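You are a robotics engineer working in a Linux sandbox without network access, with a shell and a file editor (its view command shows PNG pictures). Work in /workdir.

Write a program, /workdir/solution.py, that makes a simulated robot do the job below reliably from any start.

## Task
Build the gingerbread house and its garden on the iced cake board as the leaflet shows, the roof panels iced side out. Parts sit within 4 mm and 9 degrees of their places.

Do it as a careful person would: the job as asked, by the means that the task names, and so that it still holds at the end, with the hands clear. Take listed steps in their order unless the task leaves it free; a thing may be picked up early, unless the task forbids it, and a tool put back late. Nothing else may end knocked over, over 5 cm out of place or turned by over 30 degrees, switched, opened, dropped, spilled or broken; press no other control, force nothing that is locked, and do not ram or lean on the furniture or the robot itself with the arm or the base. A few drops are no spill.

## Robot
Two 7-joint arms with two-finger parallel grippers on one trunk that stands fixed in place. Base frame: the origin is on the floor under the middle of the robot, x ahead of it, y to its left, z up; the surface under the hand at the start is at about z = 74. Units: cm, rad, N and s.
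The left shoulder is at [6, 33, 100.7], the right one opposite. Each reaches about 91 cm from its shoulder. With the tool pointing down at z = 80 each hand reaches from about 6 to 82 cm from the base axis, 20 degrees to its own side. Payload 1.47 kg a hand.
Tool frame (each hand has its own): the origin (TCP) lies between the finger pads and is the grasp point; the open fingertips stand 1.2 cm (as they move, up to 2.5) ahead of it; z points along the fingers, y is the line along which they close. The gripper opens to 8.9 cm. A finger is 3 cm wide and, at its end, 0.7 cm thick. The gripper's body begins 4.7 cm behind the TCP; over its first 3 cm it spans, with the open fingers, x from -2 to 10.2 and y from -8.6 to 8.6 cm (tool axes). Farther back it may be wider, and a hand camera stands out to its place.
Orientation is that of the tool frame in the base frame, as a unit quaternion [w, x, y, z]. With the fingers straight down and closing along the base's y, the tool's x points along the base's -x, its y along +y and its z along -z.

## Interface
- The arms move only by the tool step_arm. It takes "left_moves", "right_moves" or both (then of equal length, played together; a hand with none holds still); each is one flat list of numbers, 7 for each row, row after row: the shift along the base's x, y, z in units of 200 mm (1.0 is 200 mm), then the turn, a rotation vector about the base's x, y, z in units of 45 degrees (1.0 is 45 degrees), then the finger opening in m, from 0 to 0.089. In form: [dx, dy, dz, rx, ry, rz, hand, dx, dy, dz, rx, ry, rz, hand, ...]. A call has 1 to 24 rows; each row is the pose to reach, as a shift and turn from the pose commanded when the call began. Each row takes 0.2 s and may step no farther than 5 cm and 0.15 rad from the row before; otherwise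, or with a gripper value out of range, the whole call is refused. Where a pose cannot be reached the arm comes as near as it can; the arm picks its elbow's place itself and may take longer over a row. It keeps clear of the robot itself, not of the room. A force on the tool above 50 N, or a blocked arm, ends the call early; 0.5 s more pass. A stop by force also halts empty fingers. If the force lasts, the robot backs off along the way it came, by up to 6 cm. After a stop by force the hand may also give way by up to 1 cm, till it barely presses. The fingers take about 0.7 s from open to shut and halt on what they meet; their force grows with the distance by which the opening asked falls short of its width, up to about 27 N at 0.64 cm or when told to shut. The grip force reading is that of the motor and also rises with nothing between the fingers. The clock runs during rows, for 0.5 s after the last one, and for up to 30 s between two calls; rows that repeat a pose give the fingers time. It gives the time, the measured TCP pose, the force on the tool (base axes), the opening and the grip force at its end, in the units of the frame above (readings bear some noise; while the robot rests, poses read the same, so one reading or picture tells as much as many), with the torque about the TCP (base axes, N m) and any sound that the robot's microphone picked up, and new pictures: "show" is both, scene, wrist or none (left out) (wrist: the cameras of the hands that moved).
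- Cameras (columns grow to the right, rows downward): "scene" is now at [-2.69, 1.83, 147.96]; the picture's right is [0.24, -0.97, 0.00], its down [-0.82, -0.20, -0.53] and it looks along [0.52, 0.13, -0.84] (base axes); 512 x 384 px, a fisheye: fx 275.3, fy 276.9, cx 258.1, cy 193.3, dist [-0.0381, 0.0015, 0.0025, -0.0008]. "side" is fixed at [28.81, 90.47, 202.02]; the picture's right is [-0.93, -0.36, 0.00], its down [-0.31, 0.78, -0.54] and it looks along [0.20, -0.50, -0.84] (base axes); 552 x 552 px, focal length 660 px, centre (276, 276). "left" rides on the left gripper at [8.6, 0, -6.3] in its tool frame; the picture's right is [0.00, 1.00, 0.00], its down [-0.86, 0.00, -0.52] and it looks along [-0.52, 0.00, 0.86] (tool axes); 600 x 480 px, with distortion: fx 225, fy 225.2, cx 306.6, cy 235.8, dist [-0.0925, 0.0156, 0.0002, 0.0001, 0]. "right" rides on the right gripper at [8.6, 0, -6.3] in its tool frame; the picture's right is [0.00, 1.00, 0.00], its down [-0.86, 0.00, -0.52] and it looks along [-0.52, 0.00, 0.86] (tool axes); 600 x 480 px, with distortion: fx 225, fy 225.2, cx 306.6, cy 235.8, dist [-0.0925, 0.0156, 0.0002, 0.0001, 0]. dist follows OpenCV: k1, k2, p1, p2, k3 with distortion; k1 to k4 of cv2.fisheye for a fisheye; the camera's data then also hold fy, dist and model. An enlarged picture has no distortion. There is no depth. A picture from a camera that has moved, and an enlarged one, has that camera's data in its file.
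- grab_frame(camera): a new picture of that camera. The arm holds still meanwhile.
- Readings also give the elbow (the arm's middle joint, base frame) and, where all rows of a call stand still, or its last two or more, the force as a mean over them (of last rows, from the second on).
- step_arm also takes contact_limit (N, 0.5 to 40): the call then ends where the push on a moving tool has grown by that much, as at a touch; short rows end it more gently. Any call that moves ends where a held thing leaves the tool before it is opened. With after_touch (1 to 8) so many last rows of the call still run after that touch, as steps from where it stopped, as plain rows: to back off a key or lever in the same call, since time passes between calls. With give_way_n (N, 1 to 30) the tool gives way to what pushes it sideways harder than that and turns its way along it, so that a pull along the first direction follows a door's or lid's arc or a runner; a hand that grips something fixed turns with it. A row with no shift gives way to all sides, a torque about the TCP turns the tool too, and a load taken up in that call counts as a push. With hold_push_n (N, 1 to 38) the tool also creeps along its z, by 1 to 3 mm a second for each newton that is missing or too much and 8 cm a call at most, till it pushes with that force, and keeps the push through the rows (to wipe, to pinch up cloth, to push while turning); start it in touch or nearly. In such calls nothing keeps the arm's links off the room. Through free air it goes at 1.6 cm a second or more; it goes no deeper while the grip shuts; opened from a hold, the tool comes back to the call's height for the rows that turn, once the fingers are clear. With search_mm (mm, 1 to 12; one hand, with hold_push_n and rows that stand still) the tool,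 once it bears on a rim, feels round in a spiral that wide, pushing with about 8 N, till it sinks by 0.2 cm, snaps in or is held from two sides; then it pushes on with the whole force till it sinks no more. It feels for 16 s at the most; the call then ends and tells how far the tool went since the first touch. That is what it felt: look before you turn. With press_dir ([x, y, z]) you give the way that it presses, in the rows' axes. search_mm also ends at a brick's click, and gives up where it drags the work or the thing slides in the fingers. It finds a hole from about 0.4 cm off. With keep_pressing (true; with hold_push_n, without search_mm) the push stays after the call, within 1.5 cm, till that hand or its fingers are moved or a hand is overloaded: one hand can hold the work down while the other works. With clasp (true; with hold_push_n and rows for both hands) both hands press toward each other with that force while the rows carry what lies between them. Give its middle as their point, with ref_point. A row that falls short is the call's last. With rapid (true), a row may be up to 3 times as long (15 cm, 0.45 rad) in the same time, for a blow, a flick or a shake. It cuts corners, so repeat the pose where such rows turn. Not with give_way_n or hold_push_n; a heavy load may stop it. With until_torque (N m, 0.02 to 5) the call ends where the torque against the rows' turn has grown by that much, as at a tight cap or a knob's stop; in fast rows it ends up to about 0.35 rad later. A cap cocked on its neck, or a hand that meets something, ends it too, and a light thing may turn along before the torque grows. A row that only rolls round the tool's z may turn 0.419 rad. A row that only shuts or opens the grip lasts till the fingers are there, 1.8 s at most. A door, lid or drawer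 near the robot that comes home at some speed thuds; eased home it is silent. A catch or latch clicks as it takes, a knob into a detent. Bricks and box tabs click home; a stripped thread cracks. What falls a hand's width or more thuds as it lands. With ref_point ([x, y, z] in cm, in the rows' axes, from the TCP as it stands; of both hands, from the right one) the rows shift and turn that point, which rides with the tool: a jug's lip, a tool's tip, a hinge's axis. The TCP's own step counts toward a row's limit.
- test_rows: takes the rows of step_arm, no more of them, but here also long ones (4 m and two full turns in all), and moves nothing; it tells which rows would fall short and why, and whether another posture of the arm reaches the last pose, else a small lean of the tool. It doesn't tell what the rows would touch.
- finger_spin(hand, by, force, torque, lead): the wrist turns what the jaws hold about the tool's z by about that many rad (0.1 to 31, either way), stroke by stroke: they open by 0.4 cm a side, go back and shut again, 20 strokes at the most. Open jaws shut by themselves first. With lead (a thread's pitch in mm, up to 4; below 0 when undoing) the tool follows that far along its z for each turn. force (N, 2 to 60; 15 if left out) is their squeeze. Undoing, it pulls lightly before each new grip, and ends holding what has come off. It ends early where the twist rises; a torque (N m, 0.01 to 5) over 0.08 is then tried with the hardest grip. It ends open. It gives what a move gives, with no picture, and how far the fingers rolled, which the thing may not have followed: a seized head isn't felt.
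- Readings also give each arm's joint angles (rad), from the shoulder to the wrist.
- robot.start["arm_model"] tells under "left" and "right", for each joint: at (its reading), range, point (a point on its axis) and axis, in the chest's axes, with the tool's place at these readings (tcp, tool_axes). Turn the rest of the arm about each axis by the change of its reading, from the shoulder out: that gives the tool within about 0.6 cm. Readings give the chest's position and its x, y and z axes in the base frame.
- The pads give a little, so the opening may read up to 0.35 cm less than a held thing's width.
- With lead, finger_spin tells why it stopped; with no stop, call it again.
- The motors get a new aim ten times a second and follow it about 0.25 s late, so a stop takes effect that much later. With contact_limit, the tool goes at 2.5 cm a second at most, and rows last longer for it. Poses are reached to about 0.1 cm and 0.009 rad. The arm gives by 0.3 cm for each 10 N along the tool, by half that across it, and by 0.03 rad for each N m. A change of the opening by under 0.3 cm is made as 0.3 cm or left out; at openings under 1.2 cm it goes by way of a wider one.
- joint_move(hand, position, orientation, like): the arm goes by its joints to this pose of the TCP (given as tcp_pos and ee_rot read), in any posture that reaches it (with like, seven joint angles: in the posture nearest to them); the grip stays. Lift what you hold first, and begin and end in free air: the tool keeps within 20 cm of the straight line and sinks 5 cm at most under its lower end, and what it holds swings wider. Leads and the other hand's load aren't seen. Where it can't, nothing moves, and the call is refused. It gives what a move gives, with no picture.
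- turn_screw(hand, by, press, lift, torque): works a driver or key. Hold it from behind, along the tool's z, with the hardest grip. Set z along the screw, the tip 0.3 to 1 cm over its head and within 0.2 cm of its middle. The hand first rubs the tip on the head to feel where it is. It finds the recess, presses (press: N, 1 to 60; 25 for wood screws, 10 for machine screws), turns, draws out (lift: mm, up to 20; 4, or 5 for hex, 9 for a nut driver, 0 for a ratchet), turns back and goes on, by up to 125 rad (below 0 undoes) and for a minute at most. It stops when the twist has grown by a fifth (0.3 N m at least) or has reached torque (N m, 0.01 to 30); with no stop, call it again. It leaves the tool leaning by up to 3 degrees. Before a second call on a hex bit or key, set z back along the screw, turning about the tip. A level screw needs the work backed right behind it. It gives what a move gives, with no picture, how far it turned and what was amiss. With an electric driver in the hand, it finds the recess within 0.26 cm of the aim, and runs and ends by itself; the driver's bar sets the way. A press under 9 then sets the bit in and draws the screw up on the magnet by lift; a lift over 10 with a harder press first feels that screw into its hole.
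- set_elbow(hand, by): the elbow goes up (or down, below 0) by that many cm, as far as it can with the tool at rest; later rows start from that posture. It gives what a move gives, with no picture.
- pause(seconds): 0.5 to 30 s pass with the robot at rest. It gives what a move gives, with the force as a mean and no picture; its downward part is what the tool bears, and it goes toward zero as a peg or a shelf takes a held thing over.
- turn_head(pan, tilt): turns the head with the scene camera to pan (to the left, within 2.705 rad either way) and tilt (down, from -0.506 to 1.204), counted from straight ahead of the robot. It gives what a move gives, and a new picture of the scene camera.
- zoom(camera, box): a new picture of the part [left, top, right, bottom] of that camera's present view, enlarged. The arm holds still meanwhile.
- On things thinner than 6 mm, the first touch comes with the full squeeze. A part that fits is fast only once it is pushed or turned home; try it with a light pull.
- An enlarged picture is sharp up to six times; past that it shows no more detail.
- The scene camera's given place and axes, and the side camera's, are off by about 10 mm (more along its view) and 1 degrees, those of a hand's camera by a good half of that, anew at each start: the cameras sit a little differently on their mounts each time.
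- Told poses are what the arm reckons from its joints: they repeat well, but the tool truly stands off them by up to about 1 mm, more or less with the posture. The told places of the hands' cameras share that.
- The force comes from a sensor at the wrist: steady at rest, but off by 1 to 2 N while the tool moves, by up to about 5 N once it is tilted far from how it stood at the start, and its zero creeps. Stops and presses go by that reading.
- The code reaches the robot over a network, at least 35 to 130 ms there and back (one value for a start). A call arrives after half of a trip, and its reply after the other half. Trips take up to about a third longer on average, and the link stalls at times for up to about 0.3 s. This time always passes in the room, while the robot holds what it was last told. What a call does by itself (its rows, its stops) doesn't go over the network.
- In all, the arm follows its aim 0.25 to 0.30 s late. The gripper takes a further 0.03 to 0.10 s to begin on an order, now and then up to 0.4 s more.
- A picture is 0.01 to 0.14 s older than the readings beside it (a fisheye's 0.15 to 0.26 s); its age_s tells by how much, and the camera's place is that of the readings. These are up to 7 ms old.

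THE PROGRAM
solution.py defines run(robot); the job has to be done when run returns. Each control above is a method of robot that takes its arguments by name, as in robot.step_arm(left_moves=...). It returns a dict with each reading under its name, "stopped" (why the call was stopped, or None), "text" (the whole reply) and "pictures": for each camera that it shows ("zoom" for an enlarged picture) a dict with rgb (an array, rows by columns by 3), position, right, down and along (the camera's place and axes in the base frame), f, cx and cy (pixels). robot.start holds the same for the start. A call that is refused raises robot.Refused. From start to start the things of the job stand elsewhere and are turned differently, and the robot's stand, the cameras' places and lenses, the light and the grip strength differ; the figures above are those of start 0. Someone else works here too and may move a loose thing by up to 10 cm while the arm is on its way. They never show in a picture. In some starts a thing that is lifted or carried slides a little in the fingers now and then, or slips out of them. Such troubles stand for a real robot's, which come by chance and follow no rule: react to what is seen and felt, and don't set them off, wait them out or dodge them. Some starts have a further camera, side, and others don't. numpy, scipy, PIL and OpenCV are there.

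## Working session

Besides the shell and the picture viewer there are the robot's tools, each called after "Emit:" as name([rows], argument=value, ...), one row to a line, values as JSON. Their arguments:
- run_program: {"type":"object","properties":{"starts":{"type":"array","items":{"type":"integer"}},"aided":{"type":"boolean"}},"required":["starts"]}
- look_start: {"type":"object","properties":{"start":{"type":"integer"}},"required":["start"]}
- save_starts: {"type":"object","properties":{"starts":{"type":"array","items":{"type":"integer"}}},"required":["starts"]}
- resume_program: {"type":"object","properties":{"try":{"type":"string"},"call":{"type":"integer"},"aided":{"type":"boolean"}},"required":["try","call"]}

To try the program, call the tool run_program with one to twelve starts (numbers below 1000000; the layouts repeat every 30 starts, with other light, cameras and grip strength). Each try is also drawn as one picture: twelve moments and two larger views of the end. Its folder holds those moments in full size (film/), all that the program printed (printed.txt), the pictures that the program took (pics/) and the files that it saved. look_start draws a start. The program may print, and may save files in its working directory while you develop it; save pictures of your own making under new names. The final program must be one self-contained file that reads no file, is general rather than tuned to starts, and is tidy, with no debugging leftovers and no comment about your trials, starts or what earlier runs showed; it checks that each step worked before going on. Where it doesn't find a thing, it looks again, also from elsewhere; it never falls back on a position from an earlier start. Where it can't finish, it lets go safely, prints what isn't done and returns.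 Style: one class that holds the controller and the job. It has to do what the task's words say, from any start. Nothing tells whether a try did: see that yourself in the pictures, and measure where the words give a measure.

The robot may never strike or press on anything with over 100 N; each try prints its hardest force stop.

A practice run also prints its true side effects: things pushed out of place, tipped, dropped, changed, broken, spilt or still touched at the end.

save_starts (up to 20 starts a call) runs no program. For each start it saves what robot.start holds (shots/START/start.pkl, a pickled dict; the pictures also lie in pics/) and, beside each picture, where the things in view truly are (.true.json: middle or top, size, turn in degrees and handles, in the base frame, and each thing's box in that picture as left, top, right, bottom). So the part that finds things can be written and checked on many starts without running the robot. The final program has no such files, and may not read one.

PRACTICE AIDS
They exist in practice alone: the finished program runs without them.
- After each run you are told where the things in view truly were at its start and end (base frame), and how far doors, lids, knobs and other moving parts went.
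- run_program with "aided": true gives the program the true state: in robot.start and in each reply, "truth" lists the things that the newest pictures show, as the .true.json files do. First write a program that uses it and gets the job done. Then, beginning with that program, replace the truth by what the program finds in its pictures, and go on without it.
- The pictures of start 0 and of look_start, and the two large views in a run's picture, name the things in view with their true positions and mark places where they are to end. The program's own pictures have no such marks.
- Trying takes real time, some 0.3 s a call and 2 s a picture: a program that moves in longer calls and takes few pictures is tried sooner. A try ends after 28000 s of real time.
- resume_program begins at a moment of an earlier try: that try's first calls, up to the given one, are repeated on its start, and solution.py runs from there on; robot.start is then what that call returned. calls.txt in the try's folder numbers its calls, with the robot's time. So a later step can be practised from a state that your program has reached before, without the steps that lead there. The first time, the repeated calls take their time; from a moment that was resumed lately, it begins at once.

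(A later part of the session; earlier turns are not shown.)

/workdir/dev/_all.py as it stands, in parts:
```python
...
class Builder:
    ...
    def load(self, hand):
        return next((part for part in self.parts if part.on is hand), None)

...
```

```bash
cd /workdir; python - <<'E'
import cv2, numpy as np
r='runs/041_start24/pics/'
ims=[cv2.imread(r+f'{n:03d}_zoom.png') for n in (115,120,129,140,143,154,176,196,213)]
ims=[cv2.resize(i,(600,480))[::-1,::-1] for i in ims]
for i,n in zip(range(9),(115,120,129,140,143,154,176,196,213)):
    ims[i]=cv2.putText(ims[i].copy(),str(n),(10,30),0,1,(0,0,255),2)
cv2.imwrite('pics/m.png',np.vstack([np.hstack(ims[i:i+3]) for i in (0,3,6)]))
E
grep -n zoom runs/041_start24/calls.txt | tr '\n' ' '
```

```text
5:5 12.1 s zoom 7:7 15.1 s zoom 10:10 23.3 s zoom 13:13 27.5 s zoom 16:16 55.7 s zoom 19:19 63.5 s zoom 21:21 68.0 s zoom 23:23 73.0 s zoom 26:26 81.7 s zoom 29:29 88.7 s zoom 33:33 105.2 s zoom 35:35 109.6 s zoom 38:38 119.7 s zoom 40:40 124.0 s zoom 43:43 130.9 s zoom 45:45 135.3 s zoom 48:48 147.1 s zoom 58:58 164.2 s zoom 62:62 176.5 s zoom 73:73 197.4 s zoom 75:75 200.9 s zoom 83:83 218.9 s zoom 92:92 251.4 s zoom 96:96 259.7 s zoom 104:104 276.0 s zoom 114:114 293.6 s zoom 117:117 301.1 s zoom 126:126 323.3 s zoom 146:146 366.2 s zoom 164:164 410.0 s zoom 180:180 450.9 s zoom 198:198 494.4 s zoom 217:217 539.3 s zoom 234:234 581.7 s zoom 252:252 625.0 s zoom 278:278 693.5 s zoom 288:288 708.9 s zoom 290:290 711.4 s zoom 301:301 731.8 s zoom 304:304 743.5 s zoom 314:314 759.8 s zoom 
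```

View /workdir/pics/m.png

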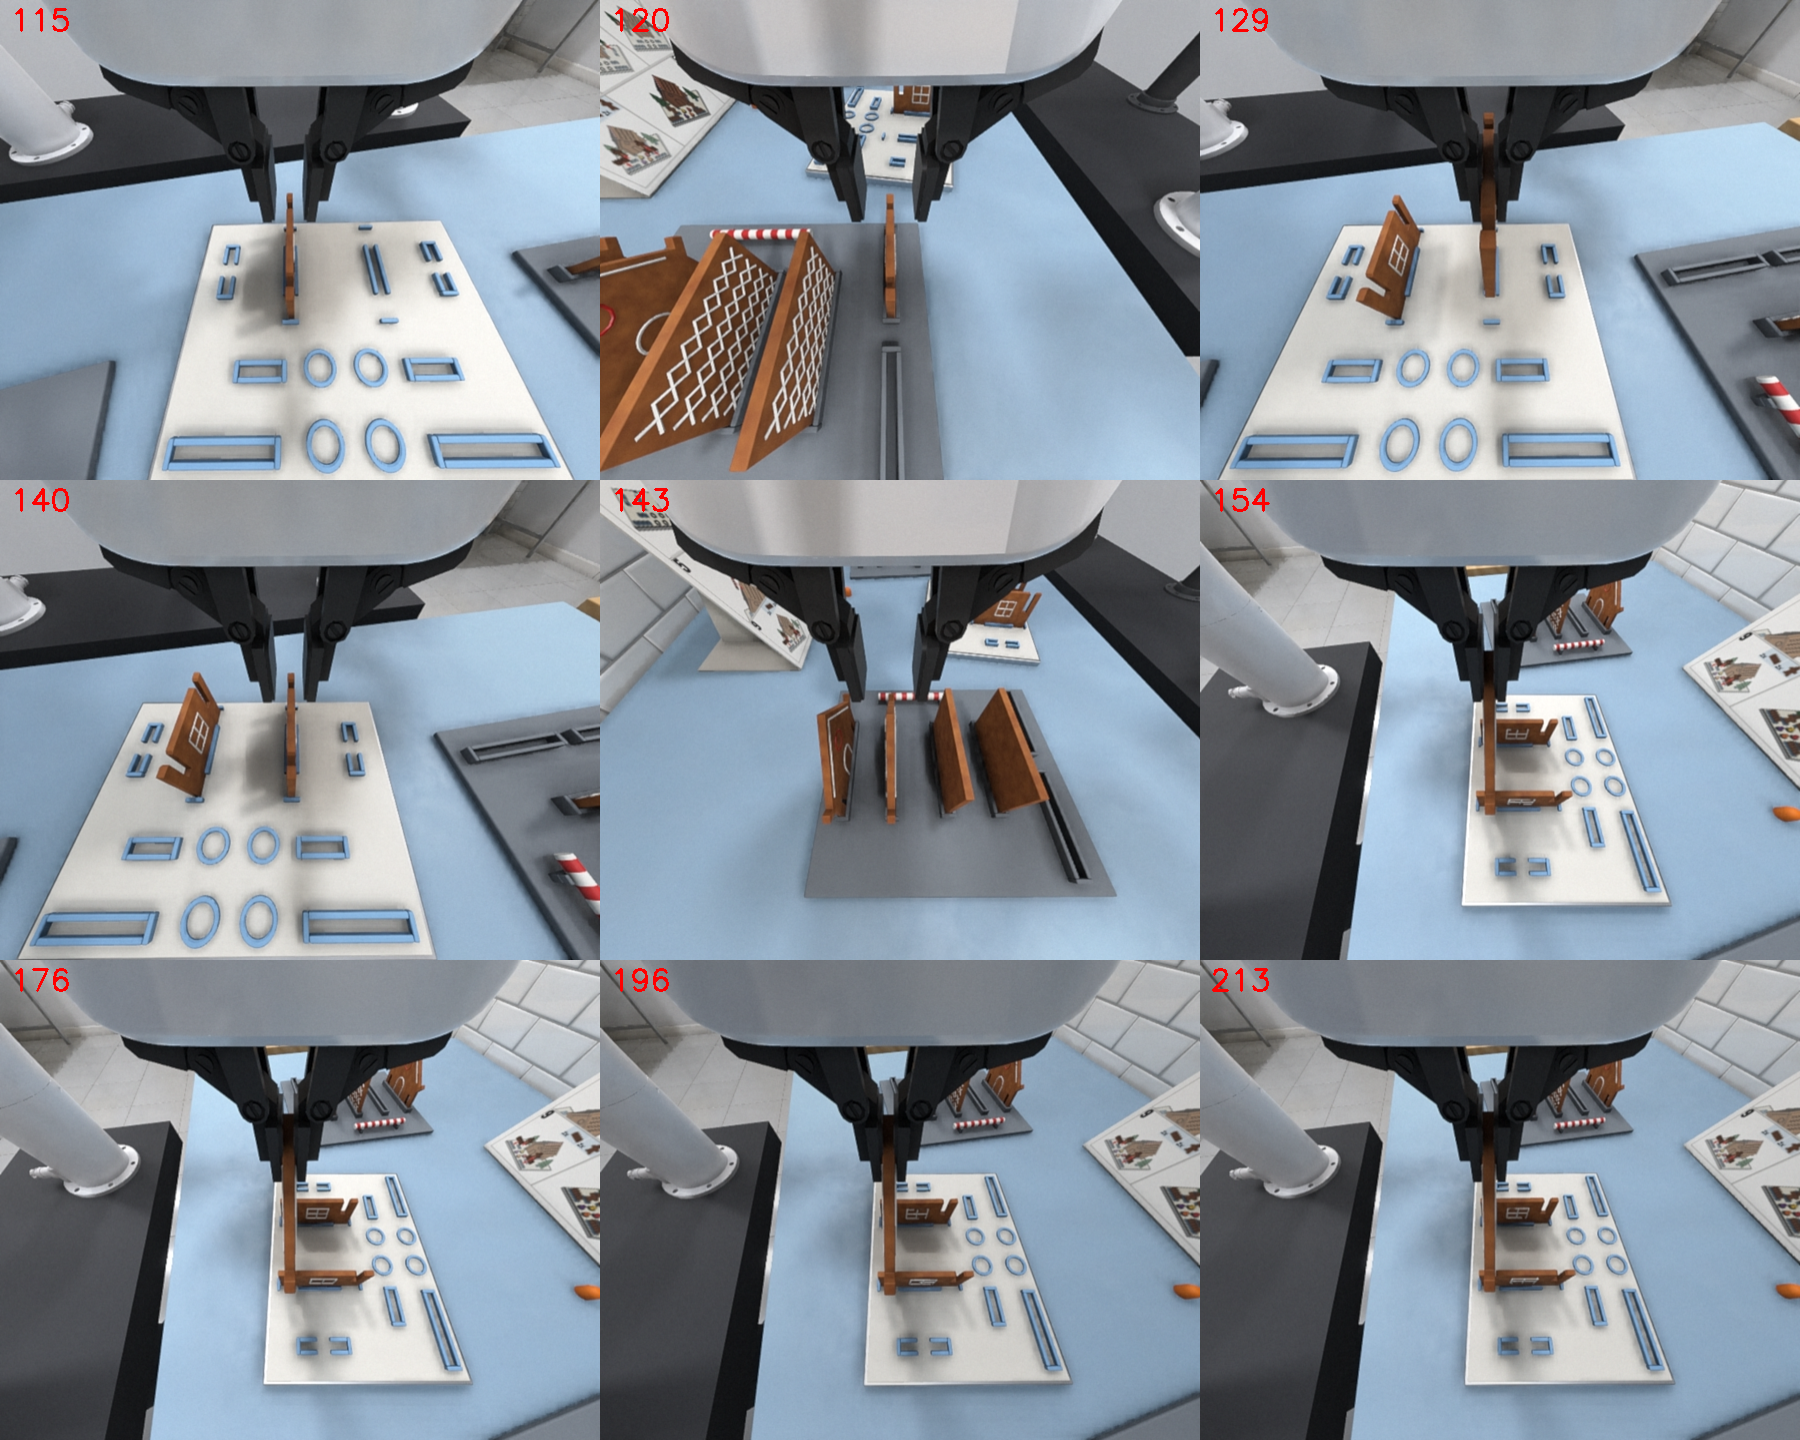

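```bash
cd /workdir; ls runs/042_start24/pics | grep png | tr '\n' ' '; python - <<'E'
import cv2, numpy as np, pickle
r='runs/041_start24/pics/'
good=pickle.load(open('runs/042_start24/v0126.pkl','rb'))['picture']['rgb'][:,:,::-1]
ims=[good]+[cv2.imread(r+f'{n:03d}_zoom.png') for n in (154,176,196,291)]
print([i.shape for i in ims])
out=[]
for i in ims:
    i=cv2.resize(i,(1200,960),interpolation=cv2.INTER_CUBIC)[::-1,::-1][200:760,460:760]
    out.append(i)
m=np.hstack(out).copy()
for y in range(0,560,40): m[y,:,:]=m[y,:,:]//2
cv2.imwrite('pics/m.png',m)
E
cat src/k_loose.py
```

```text
000_left.png 000_right.png 000_scene.png 000_side.png 007_zoom.png 009_zoom.png 013_zoom.png 017_zoom.png 021_zoom.png 025_zoom.png 028_zoom.png 031_zoom.png 035_zoom.png 039_zoom.png 045_zoom.png 048_zoom.png 052_zoom.png 055_zoom.png 059_zoom.png 061_zoom.png 065_zoom.png 077_zoom.png 082_zoom.png 095_zoom.png 097_zoom.png 107_zoom.png 118_zoom.png 123_zoom.png 132_zoom.png 144_zoom.png 146_zoom.png 155_zoom.png 169_zoom.png 172_zoom.png 182_zoom.png 193_zoom.png [(479, 600, 3), (479, 600, 3), (479, 600, 3), (479, 600, 3), (479, 600, 3)]

    # ------------------------------------------------------------ finding loose parts

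    def rest_poses(self, point):
        """How a gumdrop may rest with its middle at a point, each way with the slack that is left to it."""
        standing = frame(*point[:2], self.floor_at(point))
        lying = [standing @ frame(z=0.85, yaw=yaw, pitch=93) @ frame(z=-0.8) for yaw in range(0, 360, 45)]
        return [(standing, (1, 1, 0, 0, 0, 0))] + [(pose, (0, 1, 1, 30, 0, 0)) for pose in lying]

    def recognise(self, gumdrop, views, point):
        """Fits a gumdrop to close pictures: standing, lying or, failing that, leaning on something."""
        (standing, slack), *lying = self.rest_poses(point)
        leaning = (0.5, 0.5, 0.5, 25, 25, 0)
        results = []
        for pose, slack in [(standing, slack), (standing, leaning), *lying, *((pose, leaning) for pose, _ in lying)]:
            gumdrop.on, gumdrop.local = None, pose
            results.append((self.fit(gumdrop, views, slack, 0.45) - 0.08 * (slack is leaning), gumdrop.local))
            support, best = max(results, key=lambda result: result[0])
            if support > (0.9 if len(results) < 2 + len(lying) else 0.75):
                break
        self.attach(gumdrop, self.carrier_at(point), best)
        if support < 0.45:
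            self.lose(gumdrop)
        return support >= 0.45

    def examine_gumdrop(self, hand, gumdrop, point):
        """Looks at a place from two sides, and tries the gumdrop on the patches of its colour there."""
        views = self.circle(hand, point, 5, 14, (10, 30, 45, 60), 2)
        return any(self.recognise(gumdrop, views, seen) for view in views for seen in self.blobs(view, gumdrop)[:2])

    def agreement(self, part, clues, poses):
        """For many poses of a part, how well it lies on its colour and covers the unexplained patches."""
        total = 0
        for clue in clues:
            seen = np.float32(self.eye(clue.view) @ poses)
            points = np.float32(part.cloud) @ seen[:, :3, :3].mT + seen[:, None, :3, 3]
            pixels = np.float32(project(clue.view, points))
            behind = sample(clue.near, pixels, cv2.INTER_NEAREST) * (points[..., 2] - 0.8) > 1
            hidden = behind | ~inside(clue.view, pixels)
            total += np.where(hidden, 0.7, sample(clue.colour, pixels)).mean(1) / len(clues)
            squares = (dot(pixels, pixels)[..., None] - 2 * pixels @ clue.spots.T).min(1) + dot(clue.spots, clue.spots)
            apart = np.sqrt(np.abs(squares)) * points[..., 2].mean(1, keepdims=True) / clue.view.f
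            total += clue.weight * np.mean(1 / (1 + (apart / (0.3 + part.size / 16)) ** 4), axis=1)
        return total - np.maximum(TABLE - (poses[:, 2, :3] @ part.cloud.T).min(1) - poses[:, 2, 3], 0)

    def climb(self, part, clues, poses):
        """Betters each of some poses by random steps that grow finer. Gives them with the best first."""
        middle = frame(*part.cloud.mean(0))
        for step in np.geomspace(1, 0.1, 18):
            steps = self.chance.normal(0, step * np.repeat([part.size / 16, 14], 3), (len(poses), 10, 6))
            steps[:, 0] = 0
            tried = poses[:, None] @ middle @ nudge(steps) @ inv(middle)
            merits = self.agreement(part, clues, tried.reshape(-1, 4, 4)).reshape(len(poses), -1)
            poses = tried[np.arange(len(poses)), merits.argmax(1)]
        return poses[np.argsort(-merits.max(1))]

    def clues(self, part, views):
        """For each picture that shows an unexplained patch of a part's colour, what it tells of the part."""
        clues = []
        for view in views:
            every, fresh, near = self.stains(view, part)
            count, labels, stats, _ = cv2.connectedComponentsWithStats(cv2.morphologyEx(fresh, cv2.MORPH_OPEN, disc(1)))
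            if count > 1:
                areas = stats[1:, cv2.CC_STAT_AREA]
                spots = np.argwhere(np.isin(labels, 1 + np.flatnonzero(areas > areas.max() / 4)))[:, ::-1]
                clues.append(Record(view=view, near=np.float32(near), weight=len(spots) ** 0.5,
                                    colour=cv2.GaussianBlur(np.float32(every), (0, 0), 2),
                                    spots=np.float32(self.chance.choice(spots, 40))))
        total = sum(clue.weight for clue in clues)
        for clue in clues:
            clue.weight /= total
        return clues

    def locate(self, part, views, point, guess):
        """Finds a panel or the stick, in whatever attitude, from several pictures of a point."""
        clues = self.clues(part, views)
        if len(clues) < 2:
            return False
        middle = frame(*part.cloud.mean(0))
        spread = self.chance.normal(0, (2, 2, 3, 90, 90, 90), (1500, 6))
        poses = shifted(nudge(spread), point + (0, 0, 2)) @ inv(middle)
        poses = self.climb(part, clues, poses[np.argsort(-self.agreement(part, clues, poses))[:20]])
        poses = self.climb(part, clues, np.array([poses[0] @ middle @ frame(pitch=pitch) @ inv(middle)
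                                                  for pitch in range(0, 360, 20)]))
        starts = []
        for pose in poses:
            if len(starts) < 3 and all(angle_between(pose[:3, 2], other[:3, 2]) > 30 for other in starts):
                starts.append(pose)
        results = []
        for start in starts + [guess] * (guess is not None):
            part.local = start
            support = self.fit(part, views, (0.6, 0.6, 0.6, 8, 8, 8), 0.6)
            merit = self.agreement(part, clues, part.local[None])[0]
            log("   located", round(merit, 2), round(support, 2), pose_text(part.local))
            results.append((merit + support / 2, part.local))
        merit, pose = max(results, key=lambda result: result[0])
        part.local = None
        return merit > 1.7 and self.note(part, pose)

    def examine_panel(self, hand, part, point, guess):
        """Tries the poses in which a panel or the stick is likely to be, and then all others."""
        views = self.circle(hand, point + (0, 0, 2), 3 + 0.7 * part.size, 12 + part.size, (10, 25, 40, 55), 3)
        middle = part.cloud.mean(0)
        for pose in (guess, self.board.local @ part.place, part.rack.local @ part.home):
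            if views and pose is not None and norm((apply(pose, middle) - point)[:2]) < 3:
                part.local = pose
                support = self.fit(part, views, (0.4, 0.4, 0.2, 3, 3, 3), 0.5)
                log("   expected", round(support, 2), round(self.coverage(part, views), 2))
                if support > (0.4 if part.name == "candy stick" else 0.6) and self.coverage(part, views) > 0.5:
                    return self.note(part, part.local)
        part.local = None
        return self.locate(part, views, point, guess)

    def note(self, part, pose):
        """Takes a fitted pose for that of a panel or the stick, as far as the part can lie so."""
        middle = frame(*part.cloud.mean(0))
        if part.name == "candy stick":
            pose = frame(*pose[:3, 3], heading(pose[:3, 0]), -np.degrees(np.arcsin(pose[2, 0])))
        elif part.name == "roof panel" and pose[2, 2] < 0:
            pose = pose @ middle @ frame(pitch=180) @ inv(middle)
        corners = apply(pose, part.bodies[0][0].verts)
        sunk = self.floor_at(corners[corners[:, 2].argmin()]) - corners[:, 2].min()
        self.attach(part, self.carrier_at(apply(pose, middle[:3, 3])), raised(pose, np.clip(sunk, 0, 0.5)))
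        return True

    def examine(self, part, point, guess=None):
        """Takes a close look at a place. Tells whether the part is there."""
        for hand in self.free_hands(point):
            part.near, hand.gap = point, 6.0
            if self.examine_gumdrop(hand, part, point) if part.soft else self.examine_panel(hand, part, point, guess):
                return True
            if self.busy is hand:
                break
        return False

    def wide_views(self, near):
        """Pictures of the whole table, one by one, beginning above a point."""
        spots = grid((42, 68), (-45, -15, 15, 45), (TABLE,))
        for spot in [np.clip(near, spots.min(0), spots.max(0)), *sorted(spots, key=lambda spot: norm(spot - near))]:
            for hand in self.free_hands(spot):
                if hand.side * spot[1] > -8:
                    hand.gap = 8.9
                    yield self.overview(hand, *spot[:2])
                    break

    def find(self, part):
        """Finds how a loose part lies: where it was last seen, or else anywhere on the table."""
        guess = None if part.local is None else self.pose(part)
        self.lose(part)
        if guess is not None and self.examine(part, part.near, guess):
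            return
        near = self.plates[2].local[:3, 3] if part.near is None else part.near
        for view in self.wide_views(near):
            if any(self.examine(part, point) for point in self.blobs(view, part)[:2]):
                return
        part.near = near
        raise Trouble(f"the {part.name} is not to be found")

    def misplacement(self, part):
        """How far a part's middle is off, in the frame of its place, and by how much the part is turned."""
        miss = inv(self.board.local @ part.place) @ self.pose(part)
        middle = np.zeros(3) if part.soft else part.cloud.mean(0)
        lengthwise, upward = np.degrees(np.arccos(np.clip([abs(miss[0, 0]), miss[2, 2]], -1, 1)))
        angle = upward if part.soft else lengthwise if part.name == "candy stick" else max(lengthwise, upward)
        return apply(miss, middle) - middle, angle

    def seated(self, part, leeway=1):
        """Whether a part is in its place, or only needs a push along the ridge. Leeway widens the bounds."""
        shift, angle = self.misplacement(part)
        log("   misplacement", shift, round(angle, 1))
        shift *= (0.1, 0.55, 0.75) if part.name in ON_RIDGE else 1
        return norm(shift) < (0.2 if part.soft else 0.36) * leeway and angle < 5 * leeway
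```

View /workdir/pics/m.png

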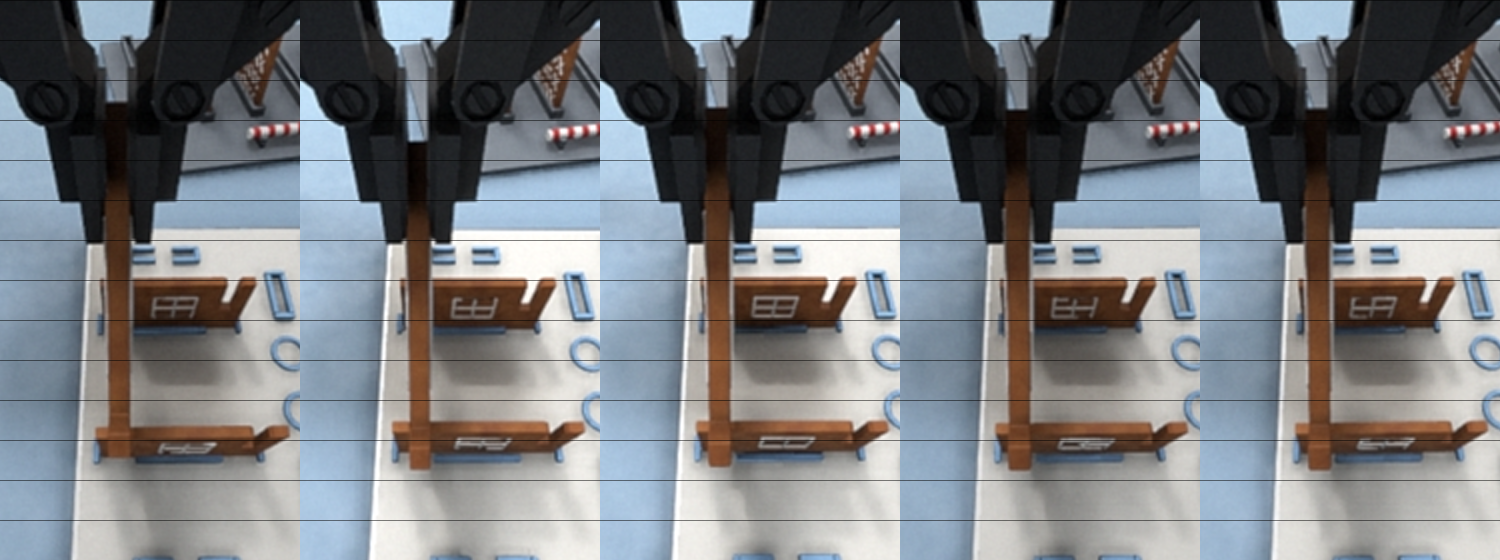

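```bash
cd /workdir; cat src/g_ready.py; cat src/d_head.py; head -30 runs/042_start21/log.txt; grep -n "TROUBLE\|sank\|searched" runs/042_start21/log.txt; cat runs/041_start21/printed.txt
```

```text
    # ------------------------------------------------------------ getting ready

    def calibrate(self, hand):
        """Finds how the camera sits on its hand, from views of the board with the hand turned about."""
        point, sightings, worst = apply(self.board.local, (0, 0, ICING)), [], np.inf
        for pose in self.all_round(hand, point, 20, (5, 25, 40, 50), 5, spin=1):
            view = self.look_from(hand, pose, point, 15)
            if self.track(self.board, view):
                sightings.append((view.told, self.eye(view) @ self.board.local))
                worst = self.reconcile(hand, sightings)
        if len(sightings) < 3 or worst > 8:
            raise Trouble(f"the {hand.name} camera's views of the board do not agree")

    def reconcile(self, hand, sightings):
        """Fits the camera's mount and the board's place to pairs of a told camera pose and the board as seen.

        Gives the worst miss, in units of what the arm is usually off.
        """
        def misses(x):
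            board = self.board.local @ frame(*x[6:8], yaw=x[8])
            errors = np.array([six_of(inv(board) @ told @ nudge(x[:6]) @ seen) for told, seen in sightings])
            return np.r_[x[:6] / 0.6, np.ravel(errors / np.repeat([0.05, 0.15], 3))]

        best = least_squares(misses, np.r_[hand.mount, 0, 0, 0])
        hand.mount, self.board.local = best.x[:6], self.board.local @ frame(*best.x[6:8], yaw=best.x[8])
        return np.abs(best.fun).max()

    def track(self, plate, view):
        """Fits a plate to a new picture, and searches the picture if it is not where it was."""
        before, results = plate.local, []
        view.tint = view.hand.tint
        for reach in (0.6, 2.0, None):
            plate.local = before
            support = self.fit_plate(plate, view, reach) if reach else self.search_plate(plate, [view])
            if support > (0.7 if plate is self.board else 0.5):
                return True
            results.append((support, plate.local, view.camera))
        _, plate.local, view.camera = best = max([(0.5, before, view.told), *results], key=lambda result: result[0])
        return best[0] > 0.5

    def inspect(self, plate, hand):
        """Looks a plate up, from farther off if it is not where it was."""
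        for distance, radius in ((24, 17), (34, 34)):
            if self.track(plate, self.look_at(hand, raised(plate.local, 2)[:3, 3], radius, distance)):
                return
        raise Trouble(f"the {plate.name} is not to be seen")

    def confirm(self, plate, hand):
        """A picture from where the hand is, which must show the plate about where it was."""
        before, view = plate.local, self.snap(hand)
        if not self.track(plate, view):
            self.inspect(plate, hand)
        elif np.abs(apply(inv(before) @ plate.local, plate.bodies[0][0].verts) - plate.bodies[0][0].verts).max() < 1.5:
            return view
        raise Trouble(f"the {plate.name} has moved")

    def survey(self):
        """Finds the table, the board, the racks and the gumdrops."""
        for hand in self.hands:
            hand.mount = np.zeros(6)
            self.fold(hand, hand.rest)
        self.grip(self.left, 0)
        self.strength = np.clip(self.grip_force(self.left), 12, 30)
        log("   strength", self.strength)
        for hand in self.hands:
            hand.gap = 8.9
        views = [self.overview(hand, x, y) for hand, spots in ((self.right, ((45, -20), (66, -18))),
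                                                               (self.left, ((45, 28), (66, 24)))) for x, y in spots]
        for plate in self.plates:
            if self.search_plate(plate, views) < 0.35:
                raise Trouble(f"the {plate.name} is not to be found")
        self.map_table(views)
        for rack in self.plates[1:]:
            self.calibrate(rack.hand)
            self.inspect(rack, rack.hand)
        self.map_table(views)
        for gumdrop in (part for part in self.parts if part.soft):
            seen = [point for view in views for point in self.blobs(view, gumdrop)]
            if seen:
                point = max(seen, key=lambda point: sum(norm(point - other) < 2 for other in seen))
                self.attach(gumdrop, self.carrier_at(point), self.rest_poses(point)[0][0])
            else:
                self.find(gumdrop)

# ---------------------------------------------------------------- the job

class Trouble(Exception):
    """A step did not go as it should."""


class OutOfReach(Trouble):
    """A part or its place cannot be reached where the board and the racks now stand."""


class Builder:
    """Moves the two arms, keeps track of every thing by the hand cameras, and does the job."""

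    def __init__(self, robot):
        self.robot = robot
        self.state = robot.start
        self.hands = [Record(name=name, side=side, shoulder=np.array([6.0, 33.0 * side, 100.7]), gap=8.9,
                             mount=np.zeros(6), tint=None, lens=robot.start["pictures"][name],
                             rest=hand_pose(*rest, 106, 180))
                      for name, side, rest in (("left", 1, (30, 60)), ("right", -1, (36, -46)))]
        self.left, self.right = self.hands
        self.board = Record(name="board", bodies=board_bodies(), on=None, local=None)
        racks = {name: Record(name=name, bodies=rack_bodies(name), on=None, local=None, hand=hand)
                 for name, hand in (("house rack", self.left), ("garden rack", self.right))}
        self.plates = [self.board, *racks.values()]
        self.parts = [Record(name=kind, **vars(KINDS[kind]), on=racks.get(rack), local=home,
                             rack=racks.get(rack), home=home, place=place, near=None,
                             loose=rack is None, stuck=False, done=False)
                      for kind, rack, home, place in LEAFLET]
        self.chance = np.random.default_rng(0)
        self.strength = None    # what the grip force reads with empty fingers shut
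        self.table = None       # on the plan: where the table is
        self.barred = None      # on the plan: where something tall may be
        self.drawn = []         # the plates that were drawn nearer, in that order, each with where it stood
        self.busy = None        # the hand that is out of its rest

    # ------------------------------------------------------------ where things are

    def tool(self, hand):
        w, x, y, z = self.state[f"{hand.name}_ee_rot"]
        pose = frame(*self.state[f"{hand.name}_tcp_pos"])
        pose[:3, :3] = Rotation.from_quat([x, y, z, w]).as_matrix()
        return pose

    def opening(self, hand):
        return self.state[f"{hand.name}_opening"]

    def grip_force(self, hand):
        return self.state[f"{hand.name}_grasp_force"]

    def load(self, hand):
        return next((part for part in self.parts if part.on is hand), None)

    def held(self, thing):
        return thing.on is self.left or thing.on is self.right

    def pose(self, thing, view=None):
        """A thing's pose: it rests on the table, on another thing or in a hand."""
        if thing.on is None:
            return thing.local
        if self.held(thing):
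            own = view is not None and view.hand is thing.on
            return (view.camera @ inv(CAMERA) if own else self.tool(thing.on)) @ thing.local
        return self.pose(thing.on) @ thing.local

    def attach(self, thing, carrier, pose=None):
        """From now on the thing goes with this carrier."""
        pose = self.pose(thing) if pose is None else pose
        thing.on, thing.local = carrier, np.eye(4)
        thing.local = inv(self.pose(thing)) @ pose

    def lose(self, part):
        """From now on it is only known near which point a part should be."""
        if part.local is not None:
            part.near = self.middle(part)
            part.near[2] = self.floor_at(part.near) + 0.8
        part.on, part.local, part.loose = None, None, True

    def middle(self, thing):
        corners = self.extent(thing)
        return (corners.min(0) + corners.max(0)) / 2

    def known(self):
        return [thing for thing in self.plates + self.parts if thing.local is not None
                and (thing.on is None or self.held(thing) or thing.on.local is not None)]

    def extent(self, thing):
        """The corners of a thing, in the base frame."""
        return apply(self.pose(thing), np.vstack([shape.verts for shape, _ in thing.bodies]))

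    def relief(self, *without):
        """Heights over the plan: as they are, widened a little, and widened for free travel."""
        near, _ = render(PLAN, [(shape, FROM_ABOVE @ self.pose(thing)) for thing in self.known()
                                if not self.held(thing) and not any(thing is other for other in without)
                                for shape, _ in thing.bodies])
        heights = np.float32(np.maximum(FROM_ABOVE[2, 3] - 1 / np.maximum(near, 1e-9), TABLE))
        if self.barred is not None:
            heights[self.barred] = TABLE + 34
        wide = cv2.dilate(heights, disc(1.75 / CELL))
        for part in self.parts:
            if part.local is None and part.near is not None and not part.soft:
                around = norm((plan_points() - part.near)[..., :2], axis=-1) < part.size / 2 + 3
                wide[around] = np.maximum(wide[around], part.near[2] + 0.7 * part.size)
        tight = cv2.dilate(heights, disc(1))
        return Record(exact=heights, tight=tight, for_tips=tight, wide=wide)

    @staticmethod
    def headroom(heights, points):
        return np.min(points[:, 2] - sample(heights, on_plan(points), cv2.INTER_NEAREST))

    def carrier_at(self, point):
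        """The plate under a point, if any."""
        for plate in self.plates:
            half = plate.bodies[0][0].verts.max(0)
            if np.all(np.abs(apply(inv(plate.local), point)[:2]) < half[:2]):
                return plate
        return None

    def floor_at(self, point):
        plate = self.carrier_at(point)
        return TABLE + (0 if plate is None else plate.bodies[0][0].verts[:, 2].max())

   strength 23.1
   fit board v[7] reach 2.0 support 0.79 moved [-0.52  0.34  1.42  0.27  0.13 -3.04]  true-belief [-0.17 -0.6  -1.42] yaw 0.0 tilt 0
   fit board v[13] reach 2.0 support 0.14 moved [-0.41  0.56  1.14 -0.07 -0.27  0.39]  true-belief [ 0.58  7.76 -1.14] yaw 4.6 tilt 0
   fit house rack v[10] reach 2.0 support 0.70 moved [-0.37  0.53  0.98  0.03 -0.93 -2.98] 
   fit house rack v[13] reach 2.0 support 0.33 moved [-0.08  0.39 -0.24 -0.04 -1.45  0.9 ] 
   fit garden rack v[13] reach 2.0 support 0.46 moved [-0.47 -0.14  1.15 -0.5   0.12 -0.97] 
   fit garden rack v[10] reach 2.0 support 0.11 moved [-0.17 -1.05  0.32  0.12 -0.16 -0.67] 
   fit board v[16] reach 0.6 support 0.95 moved [-0.01  0.28  1.33  0.05 -0.3  -0.06]  true-belief [-0.16 -0.88 -1.32] yaw 0.1 tilt 0
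   mount left 1 [-0.06 -0.4   1.25 -0.03 -0.27 -0.09] 2.1  true-belief [-0.05 -0.86  0.  ] yaw 0.1 tilt 0
   fit board v[18] reach 0.6 support 0.86 moved [ 0.16 -0.35 -0.64 -0.1  -0.03  0.07]  true-belief [-0.21 -0.52  0.64] yaw 0.0 tilt 0
   mount left 2 [-0.25  0.45  1.5   0.   -0.27 -0.15] 2.5  true-belief [0.1  0.02 0.  ] yaw 0.0 tilt 0
   fit board v[21] reach 0.6 support 0.95 moved [ 0.37  0.09  0.04 -0.09 -0.08 -0.03]  true-belief [-0.27 -0.07 -0.04] yaw 0.0 tilt 0
   mount left 3 [-0.01  0.52  1.55 -0.03 -0.31 -0.12] 2.6  true-belief [-0.12  0.13  0.  ] yaw 0.1 tilt 0
   fit board v[24] reach 0.6 support 0.92 moved [-0.04  0.16 -0.02 -0.06 -0.05 -0.05]  true-belief [-0.09 -0.03  0.02] yaw 0.1 tilt 0
   mount left 4 [-0.05  0.49  1.51 -0.04 -0.32 -0.08] 2.5  true-belief [-0.11  0.08  0.  ] yaw 0.1 tilt 0
   fit board v[26] reach 0.6 support 0.98 moved [-0.04 -0.07  0.03 -0.02 -0.02 -0.01]  true-belief [-0.07  0.14 -0.03] yaw 0.1 tilt 0
   mount left 5 [-0.05  0.51  1.52 -0.04 -0.31 -0.09] 2.5  true-belief [-0.1   0.09  0.  ] yaw 0.1 tilt 0
   fit house rack v[29] reach 0.6 support 0.21 moved [ 0.1  -0.04 -0.26  0.07  0.4  -0.19] 
   fit house rack v[29] reach 2.0 support 0.65 moved [ 0.05 -1.12 -0.13 -0.05  0.02 -0.16] 
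   fit board v[33] reach 0.6 support 0.37 moved [-0.26 -0.21  0.39  0.11  1.28 -0.9 ]  true-belief [ 0.14  0.3  -0.39] yaw 1.0 tilt 0
   fit board v[33] reach 2.0 support 0.43 moved [-0.48 -0.24  0.42  0.74  2.61 -1.97]  true-belief [ 0.34  0.35 -0.41] yaw 2.1 tilt 0
   fit board v[33] reach 2.0 support 0.14 moved [ 0.04  0.34 -0.1   0.44  0.5   0.9 ]  true-belief [0.57 7.34 0.05] yaw 84.1 tilt 0
   fit board v[33] reach 2.0 support 0.89 moved [-0.95 -0.37  0.65  0.03 -0.07 -3.08]  true-belief [ 1.23  0.12 -0.66] yaw 0.1 tilt 0
   mount right 1 [-0.25 -0.5   0.3   0.05 -0.05 -0.04] 0.8  true-belief [1.25 0.12 0.  ] yaw 0.1 tilt 0
   fit board v[35] reach 0.6 support 0.16 moved [ 0.13  0.2  -0.55 -0.12 -0.08  0.34]  true-belief [ 1.12 -0.09  0.55] yaw -0.3 tilt 0
   fit board v[35] reach 2.0 support 0.93 moved [0.39 0.94 0.71 0.02 0.04 0.09]  true-belief [ 0.86 -0.81 -0.71] yaw -0.0 tilt 0
   mount right 2 [ 0.45 -0.13  1.52  0.05  0.01 -0.05] 2.5  true-belief [-0.21 -0.08  0.  ] yaw -0.0 tilt 0
   fit board v[37] reach 0.6 support 0.96 moved [-0.08 -0.05  0.02 -0.02 -0.04  0.06]  true-belief [-0.13 -0.03 -0.02] yaw -0.1 tilt 0
   mount right 3 [ 0.42 -0.15  1.51  0.04 -0.   -0.03] 2.5  true-belief [-0.17 -0.08  0.  ] yaw -0.0 tilt 0
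   fit board v[39] reach 0.6 support 0.96 moved [-0.02 -0.02  0.02 -0.04 -0.02  0.05]  true-belief [-0.15 -0.06 -0.02] yaw -0.0 tilt 0
77:   sank [-0.01  0.04  0.01  0.08  0.08  0.15] -0.01 [-0.5, -0.3, 2.8]  true-belief [ 0.01 -0.05  0.01] yaw 0.4 tilt 0
92:   sank [-0.02 -0.03 -0.43 -0.24 -0.08  0.04] 0.43 [-0.6, 0.0, 1.0]  true-belief [ 0.06  0.01 -0.43] yaw 0.2 tilt 0
93:   #163 stopped: stopped in row 4 (left hand): it sank and bears again, or is held from two sides; the comm
94:   searched [-0.02  0.2  -0.43  0.41 -0.24 -0.29] 0.43 [0.7, 0.5, 1.2]  true-belief [ 0.06  0.01 -0.43] yaw -0.1 tilt 1
99:TROUBLE the wall did not go into its place
105:   sank [-0.05 -0.02 -0.49  0.16  0.   -0.12] 0.49 [-0.5, 0.4, 0.4]  true-belief [0.05 0.01 0.01] yaw 0.0 tilt 0
106:   #181 stopped: stopped in row 4 (left hand): it sank and bears again, or is held from two sides; the comm
107:   searched [-0.15  0.21  0.01  0.97 -0.15  0.04] -0.01 [-0.3, -0.4, 1.5]  true-belief [0.05 0.01 0.01] yaw 0.2 tilt 1
122:   sank [-0.01  0.01  0.    0.   -0.11  0.09] -0.0 [-3.1, 0.3, 3.6]  true-belief [-0.02 -0.    0.  ] yaw 0.3 tilt 0
136:   sank [-0.04  0.02 -0.02  0.3   0.06 -0.26] 0.01 [-3.6, 0.3, 2.7]  true-belief [-0.02 -0.02 -0.01] yaw -0.1 tilt 0
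Setback: the board is not to be found.
Setback: the board is not to be found.
Setback: the gable did not go into its place.
Setback: the gable did not go into its place.
Setback: the gable did not go into its place.
Setback: the gable did not go into its place.
Setback: the gable did not go into its place.
Setback: the gable did not go into its place.
Setback: the gable did not go into its place.
Setback: the roof panel does not sit in its place.
Setback: the tree top did not go into its place.
Setback: the man did not go into its place.
The house and its garden are built.
```

```bash
cd /workdir; cat src/h_layout.py; cat dev/ed.py; cat dev/off.py; cat dev/build.py; cat dev/s2.py; nproc
```

```text
    # ------------------------------------------------------------ bringing the plates within reach

    def strays(self):
        """The parts that stand or lie on the table itself."""
        return [part for part in self.parts if part.on is None and part.local is not None]

    def corners(self, thing):
        """The outline of a plate on the table, or of a square round a part."""
        if any(thing is plate for plate in self.plates):
            return apply(thing.local, thing.bodies[0][0].verts)[:, :2]
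        return self.middle(thing)[:2] + (thing.size / 2 + 0.3) * grid((-1, 1), (-1, 1))

    def apart(self, a, b, offsets):
        """The gap between the outlines of two things, with b shifted by the offsets."""
        axes = np.array([(np.cos(turn), np.sin(turn)) for thing in (a, b)
                         for turn in np.radians(heading(self.pose(thing)[:3, 0]) + np.arange(0, 360, 90))])
        gaps = (self.corners(b) @ axes.T).min(0) - (self.corners(a) @ axes.T).max(0)
        return np.max(gaps + offsets[..., :2] @ axes.T, axis=-1)

    def passes(self, a, b, start, end, margin=1.5):
        """Whether b gets by a on its way from one offset to another."""
        start, end = np.broadcast_arrays(start, end)
        least = min(margin, self.apart(a, b, np.zeros(2)) - 0.2)
        return self.apart(a, b, np.linspace(start, end, 14)).min(0) > least

    def effort(self, plate, shifts):
        """For each shift of a plate, how hard the work at it would be, and the shift itself."""
        far = norm(shifts, axis=1)
        total = 0.35 * far + 3 * (far > 0)
        for part in self.parts:
            if part.done or plate is not self.board and (part.rack is not plate or part.loose):
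                continue
            spots, lift = (self.places(part), part.entry + 2) if plate is self.board else ([part.home], 8)
            hands, spots = (self.hands, [part.place]) if part.soft else ([part.rack.hand], spots)
            total += np.min([cost + sum(self.strain(hand, shifted(raised(plate.local @ spot @ grasp, up), shifts))
                                        for up in (0, lift)) / 2
                             for hand in hands for spot in spots for cost, grasp in self.grasps(part)], axis=0)
        brink = norm(shifts[:, None] - shifts[np.isinf(total)], axis=-1) < 2.2
        total += 6 * brink.any(1)
        room = cv2.erode(np.uint8(self.table & ~self.barred), disc(1.5 / CELL))
        on_table = sample(room, on_plan(self.corners(plate) + shifts[:, None, :2]), cv2.INTER_NEAREST).all(1)
        total[~on_table & (far > 0)] = np.inf
        for stray in self.strays():
            total += (30 if stray.stuck else 3) * ~self.passes(stray, plate, 0, shifts)
        return total

    def plan_layout(self, least):
        """The shifts, in their order, that bring every part and place within easy reach."""
        shifts = grid(np.arange(-36, 10, 1.5), np.arange(-30, 30.1, 1.5), (0,))
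        efforts = [self.effort(plate, shifts) for plate in self.plates]
        efforts[0] += 20 * (norm(shifts, axis=1) < least)
        best, plan = np.inf, None
        for index in np.argsort(efforts[0])[:250]:
            total, moves, board = efforts[0][index], [(self.board, shifts[index])], shifts[index]
            if total + efforts[1].min() + efforts[2].min() >= best:
                break
            for rack, effort in zip(self.plates[1:], efforts[1:]):
                passes = functools.partial(self.passes, self.board, rack)
                before = passes(0, shifts) & passes(shifts, shifts - board)
                after = passes(0, -board) & passes(-board, shifts - board)
                tight = np.maximum(5 - self.apart(self.board, rack, shifts - board), 0) ** 2 / 5
                costs = np.where(before | after, effort + tight, np.inf)
                choice = np.argmin(costs)
                total += costs[choice]
                moves.insert(len(moves) if after[choice] else 0, (rack, shifts[choice]))
            (first, one), (second, other) = (move for move in moves if move[0] is not self.board)
            if total < best and self.passes(first, second, 0, -one) and self.passes(first, second, -one, other - one):
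                best, plan = total, moves
        if plan is None:
            raise Trouble("the board and the racks cannot be brought within reach")
        return [(plate, shift) for plate, shift in plan if shift.any()]

    def arrange(self, least=0):
        """Draws the board, by some least way, and the racks within easy reach. Parts in their way are cleared first."""
        self.release()
        plan = self.plan_layout(least)
        log("   layout", [(plate.name, shift) for plate, shift in plan])
        swept = np.zeros(PLAN.size[::-1], np.uint8)
        for plate, shift in plan:
            outline = on_plan(np.vstack([self.corners(plate), self.corners(plate) + shift[:2]]))
            cv2.fillConvexPoly(swept, cv2.convexHull(np.int32(outline)), 1)
        for plate, shift in plan:
            for stray in self.strays():
                if not (stray.stuck or self.passes(stray, plate, 0, shift)):
                    self.find(stray)
                    self.ferry(stray, swept > 0)
            self.drawn.append((plate, plate.local[:3, 3]))
            self.slide(plate, plate.local[:3, 3] + shift)

    def put_back(self):
        """Slides the board and the racks back to where they stood, as far as their ways are free."""
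        while self.drawn:
            plate, origin = self.drawn[-1]
            others = [other for other in self.plates + self.strays() if other is not plate]
            for share in (1, 0.8, 0.6):
                shift = share * (origin - plate.local[:3, 3])
                if all(self.passes(other, plate, 0, shift, 0.3) for other in others):
                    self.slide(plate, plate.local[:3, 3] + shift)
                    break
            self.drawn.pop()

    def slide(self, plate, goal):
        """Pinches a pair of a plate's rails and draws the plate to a point of the table."""
        for _ in range(4):
            shift = (goal - plate.local[:3, 3]) * (1, 1, 0)
            if norm(shift) < 1.0:
                return
            hand, pinch = self.choose_pinch(plate, shift)
            hand.gap = 3.2
            self.travel(hand, raised(plate.local @ pinch, 7), rest=2)
            before = plate.local
            if not self.track(plate, self.snap(hand)):
                self.inspect(plate, hand)
            if norm((plate.local - before)[:3, 3]) > 1.0:
                continue
            start = plate.local @ pinch
            self.glide(hand, raised(start, 7), raised(start, 5))
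            if not self.feel(hand, raised(start, 0.3), 6, 0.3):
                self.feel(hand, raised(start, -0.35), 3, 0.08)
            log("   pinch", self.tool(hand)[2, 3] - start[2, 3], self.state[hand.name + "_contact_force"])
            if self.tool(hand)[2, 3] < start[2, 3] + 0.1 and 1.2 < self.grip(hand, 0) < 1.9:
                self.attach(plate, hand)
                self.lift(hand, 0.2)
                if plate is self.board and any(part.done for part in self.parts):
                    self.glide(hand, shifted(self.tool(hand), shift), stride=2.5)   # a slow pull rattles the roof
                else:
                    self.feel(hand, shifted(self.tool(hand), shift), 20, 0.5)
                log("   slid", self.state[hand.name + "_contact_force"], self.tool(hand)[2, 3] - start[2, 3])
                self.lift(hand, -0.2)
                self.attach(plate, None)
            self.grip(hand, 2.8)
            self.lift(hand, 7, rest=2)
            if not self.track(plate, self.snap(hand)):
                self.inspect(plate, hand)
        raise Trouble(f"the {plate.name} does not slide")

    def choose_pinch(self, plate, shift):
        """The hand and its pose, in the plate's frame, for a pull that runs near the plate's middle."""
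        relief, options = self.relief(), []
        kinds = ("wall", "fence", "man") + (() if plate is self.board else ("roof panel",))
        for part in self.parts:
            if part.name not in kinds or plate is not self.board and part.rack is not plate:
                continue
            spot, spare = part.place if plate is self.board else part.home, part.foot / 2 - 1.5
            spare = min(spare, 1.2) if plate is self.board else spare
            for along, turn, hand in itertools.product((-spare, -spare / 2, 0, spare / 2, spare), (0, 180), self.hands):
                pinch = spot @ hand_pose(along, 0, 2.68, turn)
                pose = plate.local @ pinch
                lever = abs(np.cross(unit(shift), pose[:3, 3] - plate.local[:3, 3])[2])
                way = shifted(pose, np.outer((0, 0.5, 1, 0, 1), shift) + np.outer((0, 0, 0, 7, 7), (0, 0, 1)))
                twists = self.wrist(hand, way).twist
                cost = lever / 3 + self.strain(hand, way).max() + 0.3 * (hand is not self.busy)
                if cost < np.inf and np.ptp(twists) < 90:
                    options.append((cost + self.crowding(hand, pose, 3.2, relief) / 2, hand, pinch))
        cost, hand, pinch = min(options, key=lambda option: option[0], default=(np.inf, None, None))
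        if cost == np.inf:
            raise Trouble(f"no hold on the {plate.name}")
        return hand, pinch
def sub(f,a,b,n=1):
    f='/workdir/src/'+f; s=open(f).read(); assert s.count(a)>=1,(f,a); open(f,'w').write(s.replace(a,b) if n==0 else s.replace(a,b,n))
def method(f,name,text):
    """replace a method (and its decorators) by text"""
    import re
    f='/workdir/src/'+f; s=open(f).read()
    m=re.search(r'(    @\w+\n)?    def '+name+r'\(.*?(?=\n\n    (def |@|# ---)|\Z)',s,re.S); assert m,name
    tail=s[m.end():]
    if not text.strip(): tail=tail[2:]
    open(f,'w').write(s[:m.start()]+text.strip('\n')+(tail if tail or not text.strip() else '\n'))
import pickle,glob,sys,os,time,json,zlib,types
_src=''.join(open(f).read() for f in sorted(glob.glob('/workdir/src/[a-y]_*.py')))+open('/workdir/src/z_dev.py').read().replace("LOG = open('log.txt', 'w')","import sys; LOG=sys.stdout")
open('/workdir/dev/_all.py','w').write(_src); exec(compile(_src,'/workdir/dev/_all.py','exec'))
from mont import mont
_st=pickle.load(open('/workdir/shots/0/start.pkl','rb'))
def rundir(r): return glob.glob(f'/workdir/runs/{r}*')[0]
def world(r,n):
    b=Dev(Record(start=_st)); b.restore(open(f'{rundir(r)}/c{n:04d}.pkl','rb').read()); return b
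def seen(r,n,b=None):
    d=pickle.load(open(f'{rundir(r)}/v{n:04d}.pkl','rb'))
    if b is None: b=Dev(Record(start=_st)); b.restore(d['world'])
    keep=b.state; b.state=pickle.loads(zlib.decompress(d['world']))['state']
    v=b.new_view(getattr(b,d['hand']),d['picture']); v.n=n; v.state=b.state; b.state=keep
    return b,v
def builder(s): return Dev(Record(start=pickle.load(open(f'/workdir/shots/{s}/start.pkl','rb'))))
"""build.py SCRIPTFILE [RUN CALL] -> solution.py with the dev harness;  build.py final [OUT]"""
import sys,glob,re
src=''.join(open(f).read() for f in sorted(glob.glob('/workdir/src/[a-y]_*.py')))
dest='/workdir/solution.py'
if sys.argv[1]=='final':
    out=''.join(l for l in src.splitlines(True) if not re.match(r'\s*(log|self\.mark)\(',l)).rstrip()+'\n'
    assert not re.search(r'\blog\("|self\.mark|self\.compare|pose_text|view\.n\b',out)
    if len(sys.argv)>2: dest=sys.argv[2]
else:
    out=src+open('/workdir/src/z_dev.py').read()+f"\nRESUME={(sys.argv[2],int(sys.argv[3])) if len(sys.argv)>2 else None!r}\n"+open(sys.argv[1]).read()
compile(out,'solution.py','exec'); open(dest,'w').write(out)
def script(b):
    log('cwd', os.getcwd())
    b.run()
2
```

```bash
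cd /workdir; cat runs/041_start21/pics/007_zoom.json 2>/dev/null || ls runs/041_start21/pics | head -40; grep -n "zoom" runs/041_start21/calls.txt | head -14; ls -d runs/* | wc -l; ls -d runs/03[5-9]* runs/04* | tr '\n' ' '; du -sh runs; df -h . | tail -1
```

```text
{"position": [53.21, -18.46, 110.02], "right": [0.2904, -0.9569, 0.0019], "down": [-0.8595, -0.2599, 0.4402], "along": [-0.4207, -0.1295, -0.8979], "f": 195.4, "cx": 307.3, "cy": 235.7, "age_s": 0.03}5:5 12.4 s zoom
7:7 15.4 s zoom
10:10 23.7 s zoom
13:13 27.9 s zoom
19:19 44.2 s zoom
21:21 47.4 s zoom
24:24 55.5 s zoom
27:27 59.6 s zoom
33:33 76.3 s zoom
35:35 79.2 s zoom
38:38 87.3 s zoom
41:41 91.5 s zoom
45:45 120.0 s zoom
47:47 124.3 s zoom
141
runs/035_start14 runs/036_start14 runs/037_start10 runs/038_start10 runs/038_start12 runs/038_start14 runs/038_start16 runs/038_start17 runs/038_start19 runs/039_start11 runs/039_start12 runs/039_start14 runs/039_start16 runs/039_start17 runs/039_start31 runs/039_start32 runs/039_start33 runs/039_start34 runs/039_start35 runs/039_start36 runs/039_start38 runs/040_start11 runs/040_start39 runs/040_start40 runs/040_start42 runs/040_start43 runs/040_start44 runs/040_start45 runs/040_start46 runs/040_start47 runs/040_start48 runs/040_start49 runs/040_start60 runs/041_start20 runs/041_start21 runs/041_start22 runs/041_start23 runs/041_start24 runs/041_start25 runs/041_start26 runs/041_start27 runs/041_start28 runs/041_start29 runs/042_start21 runs/042_start24 24G	runs
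/dev/vda        252G   26G   56G  32% /
```

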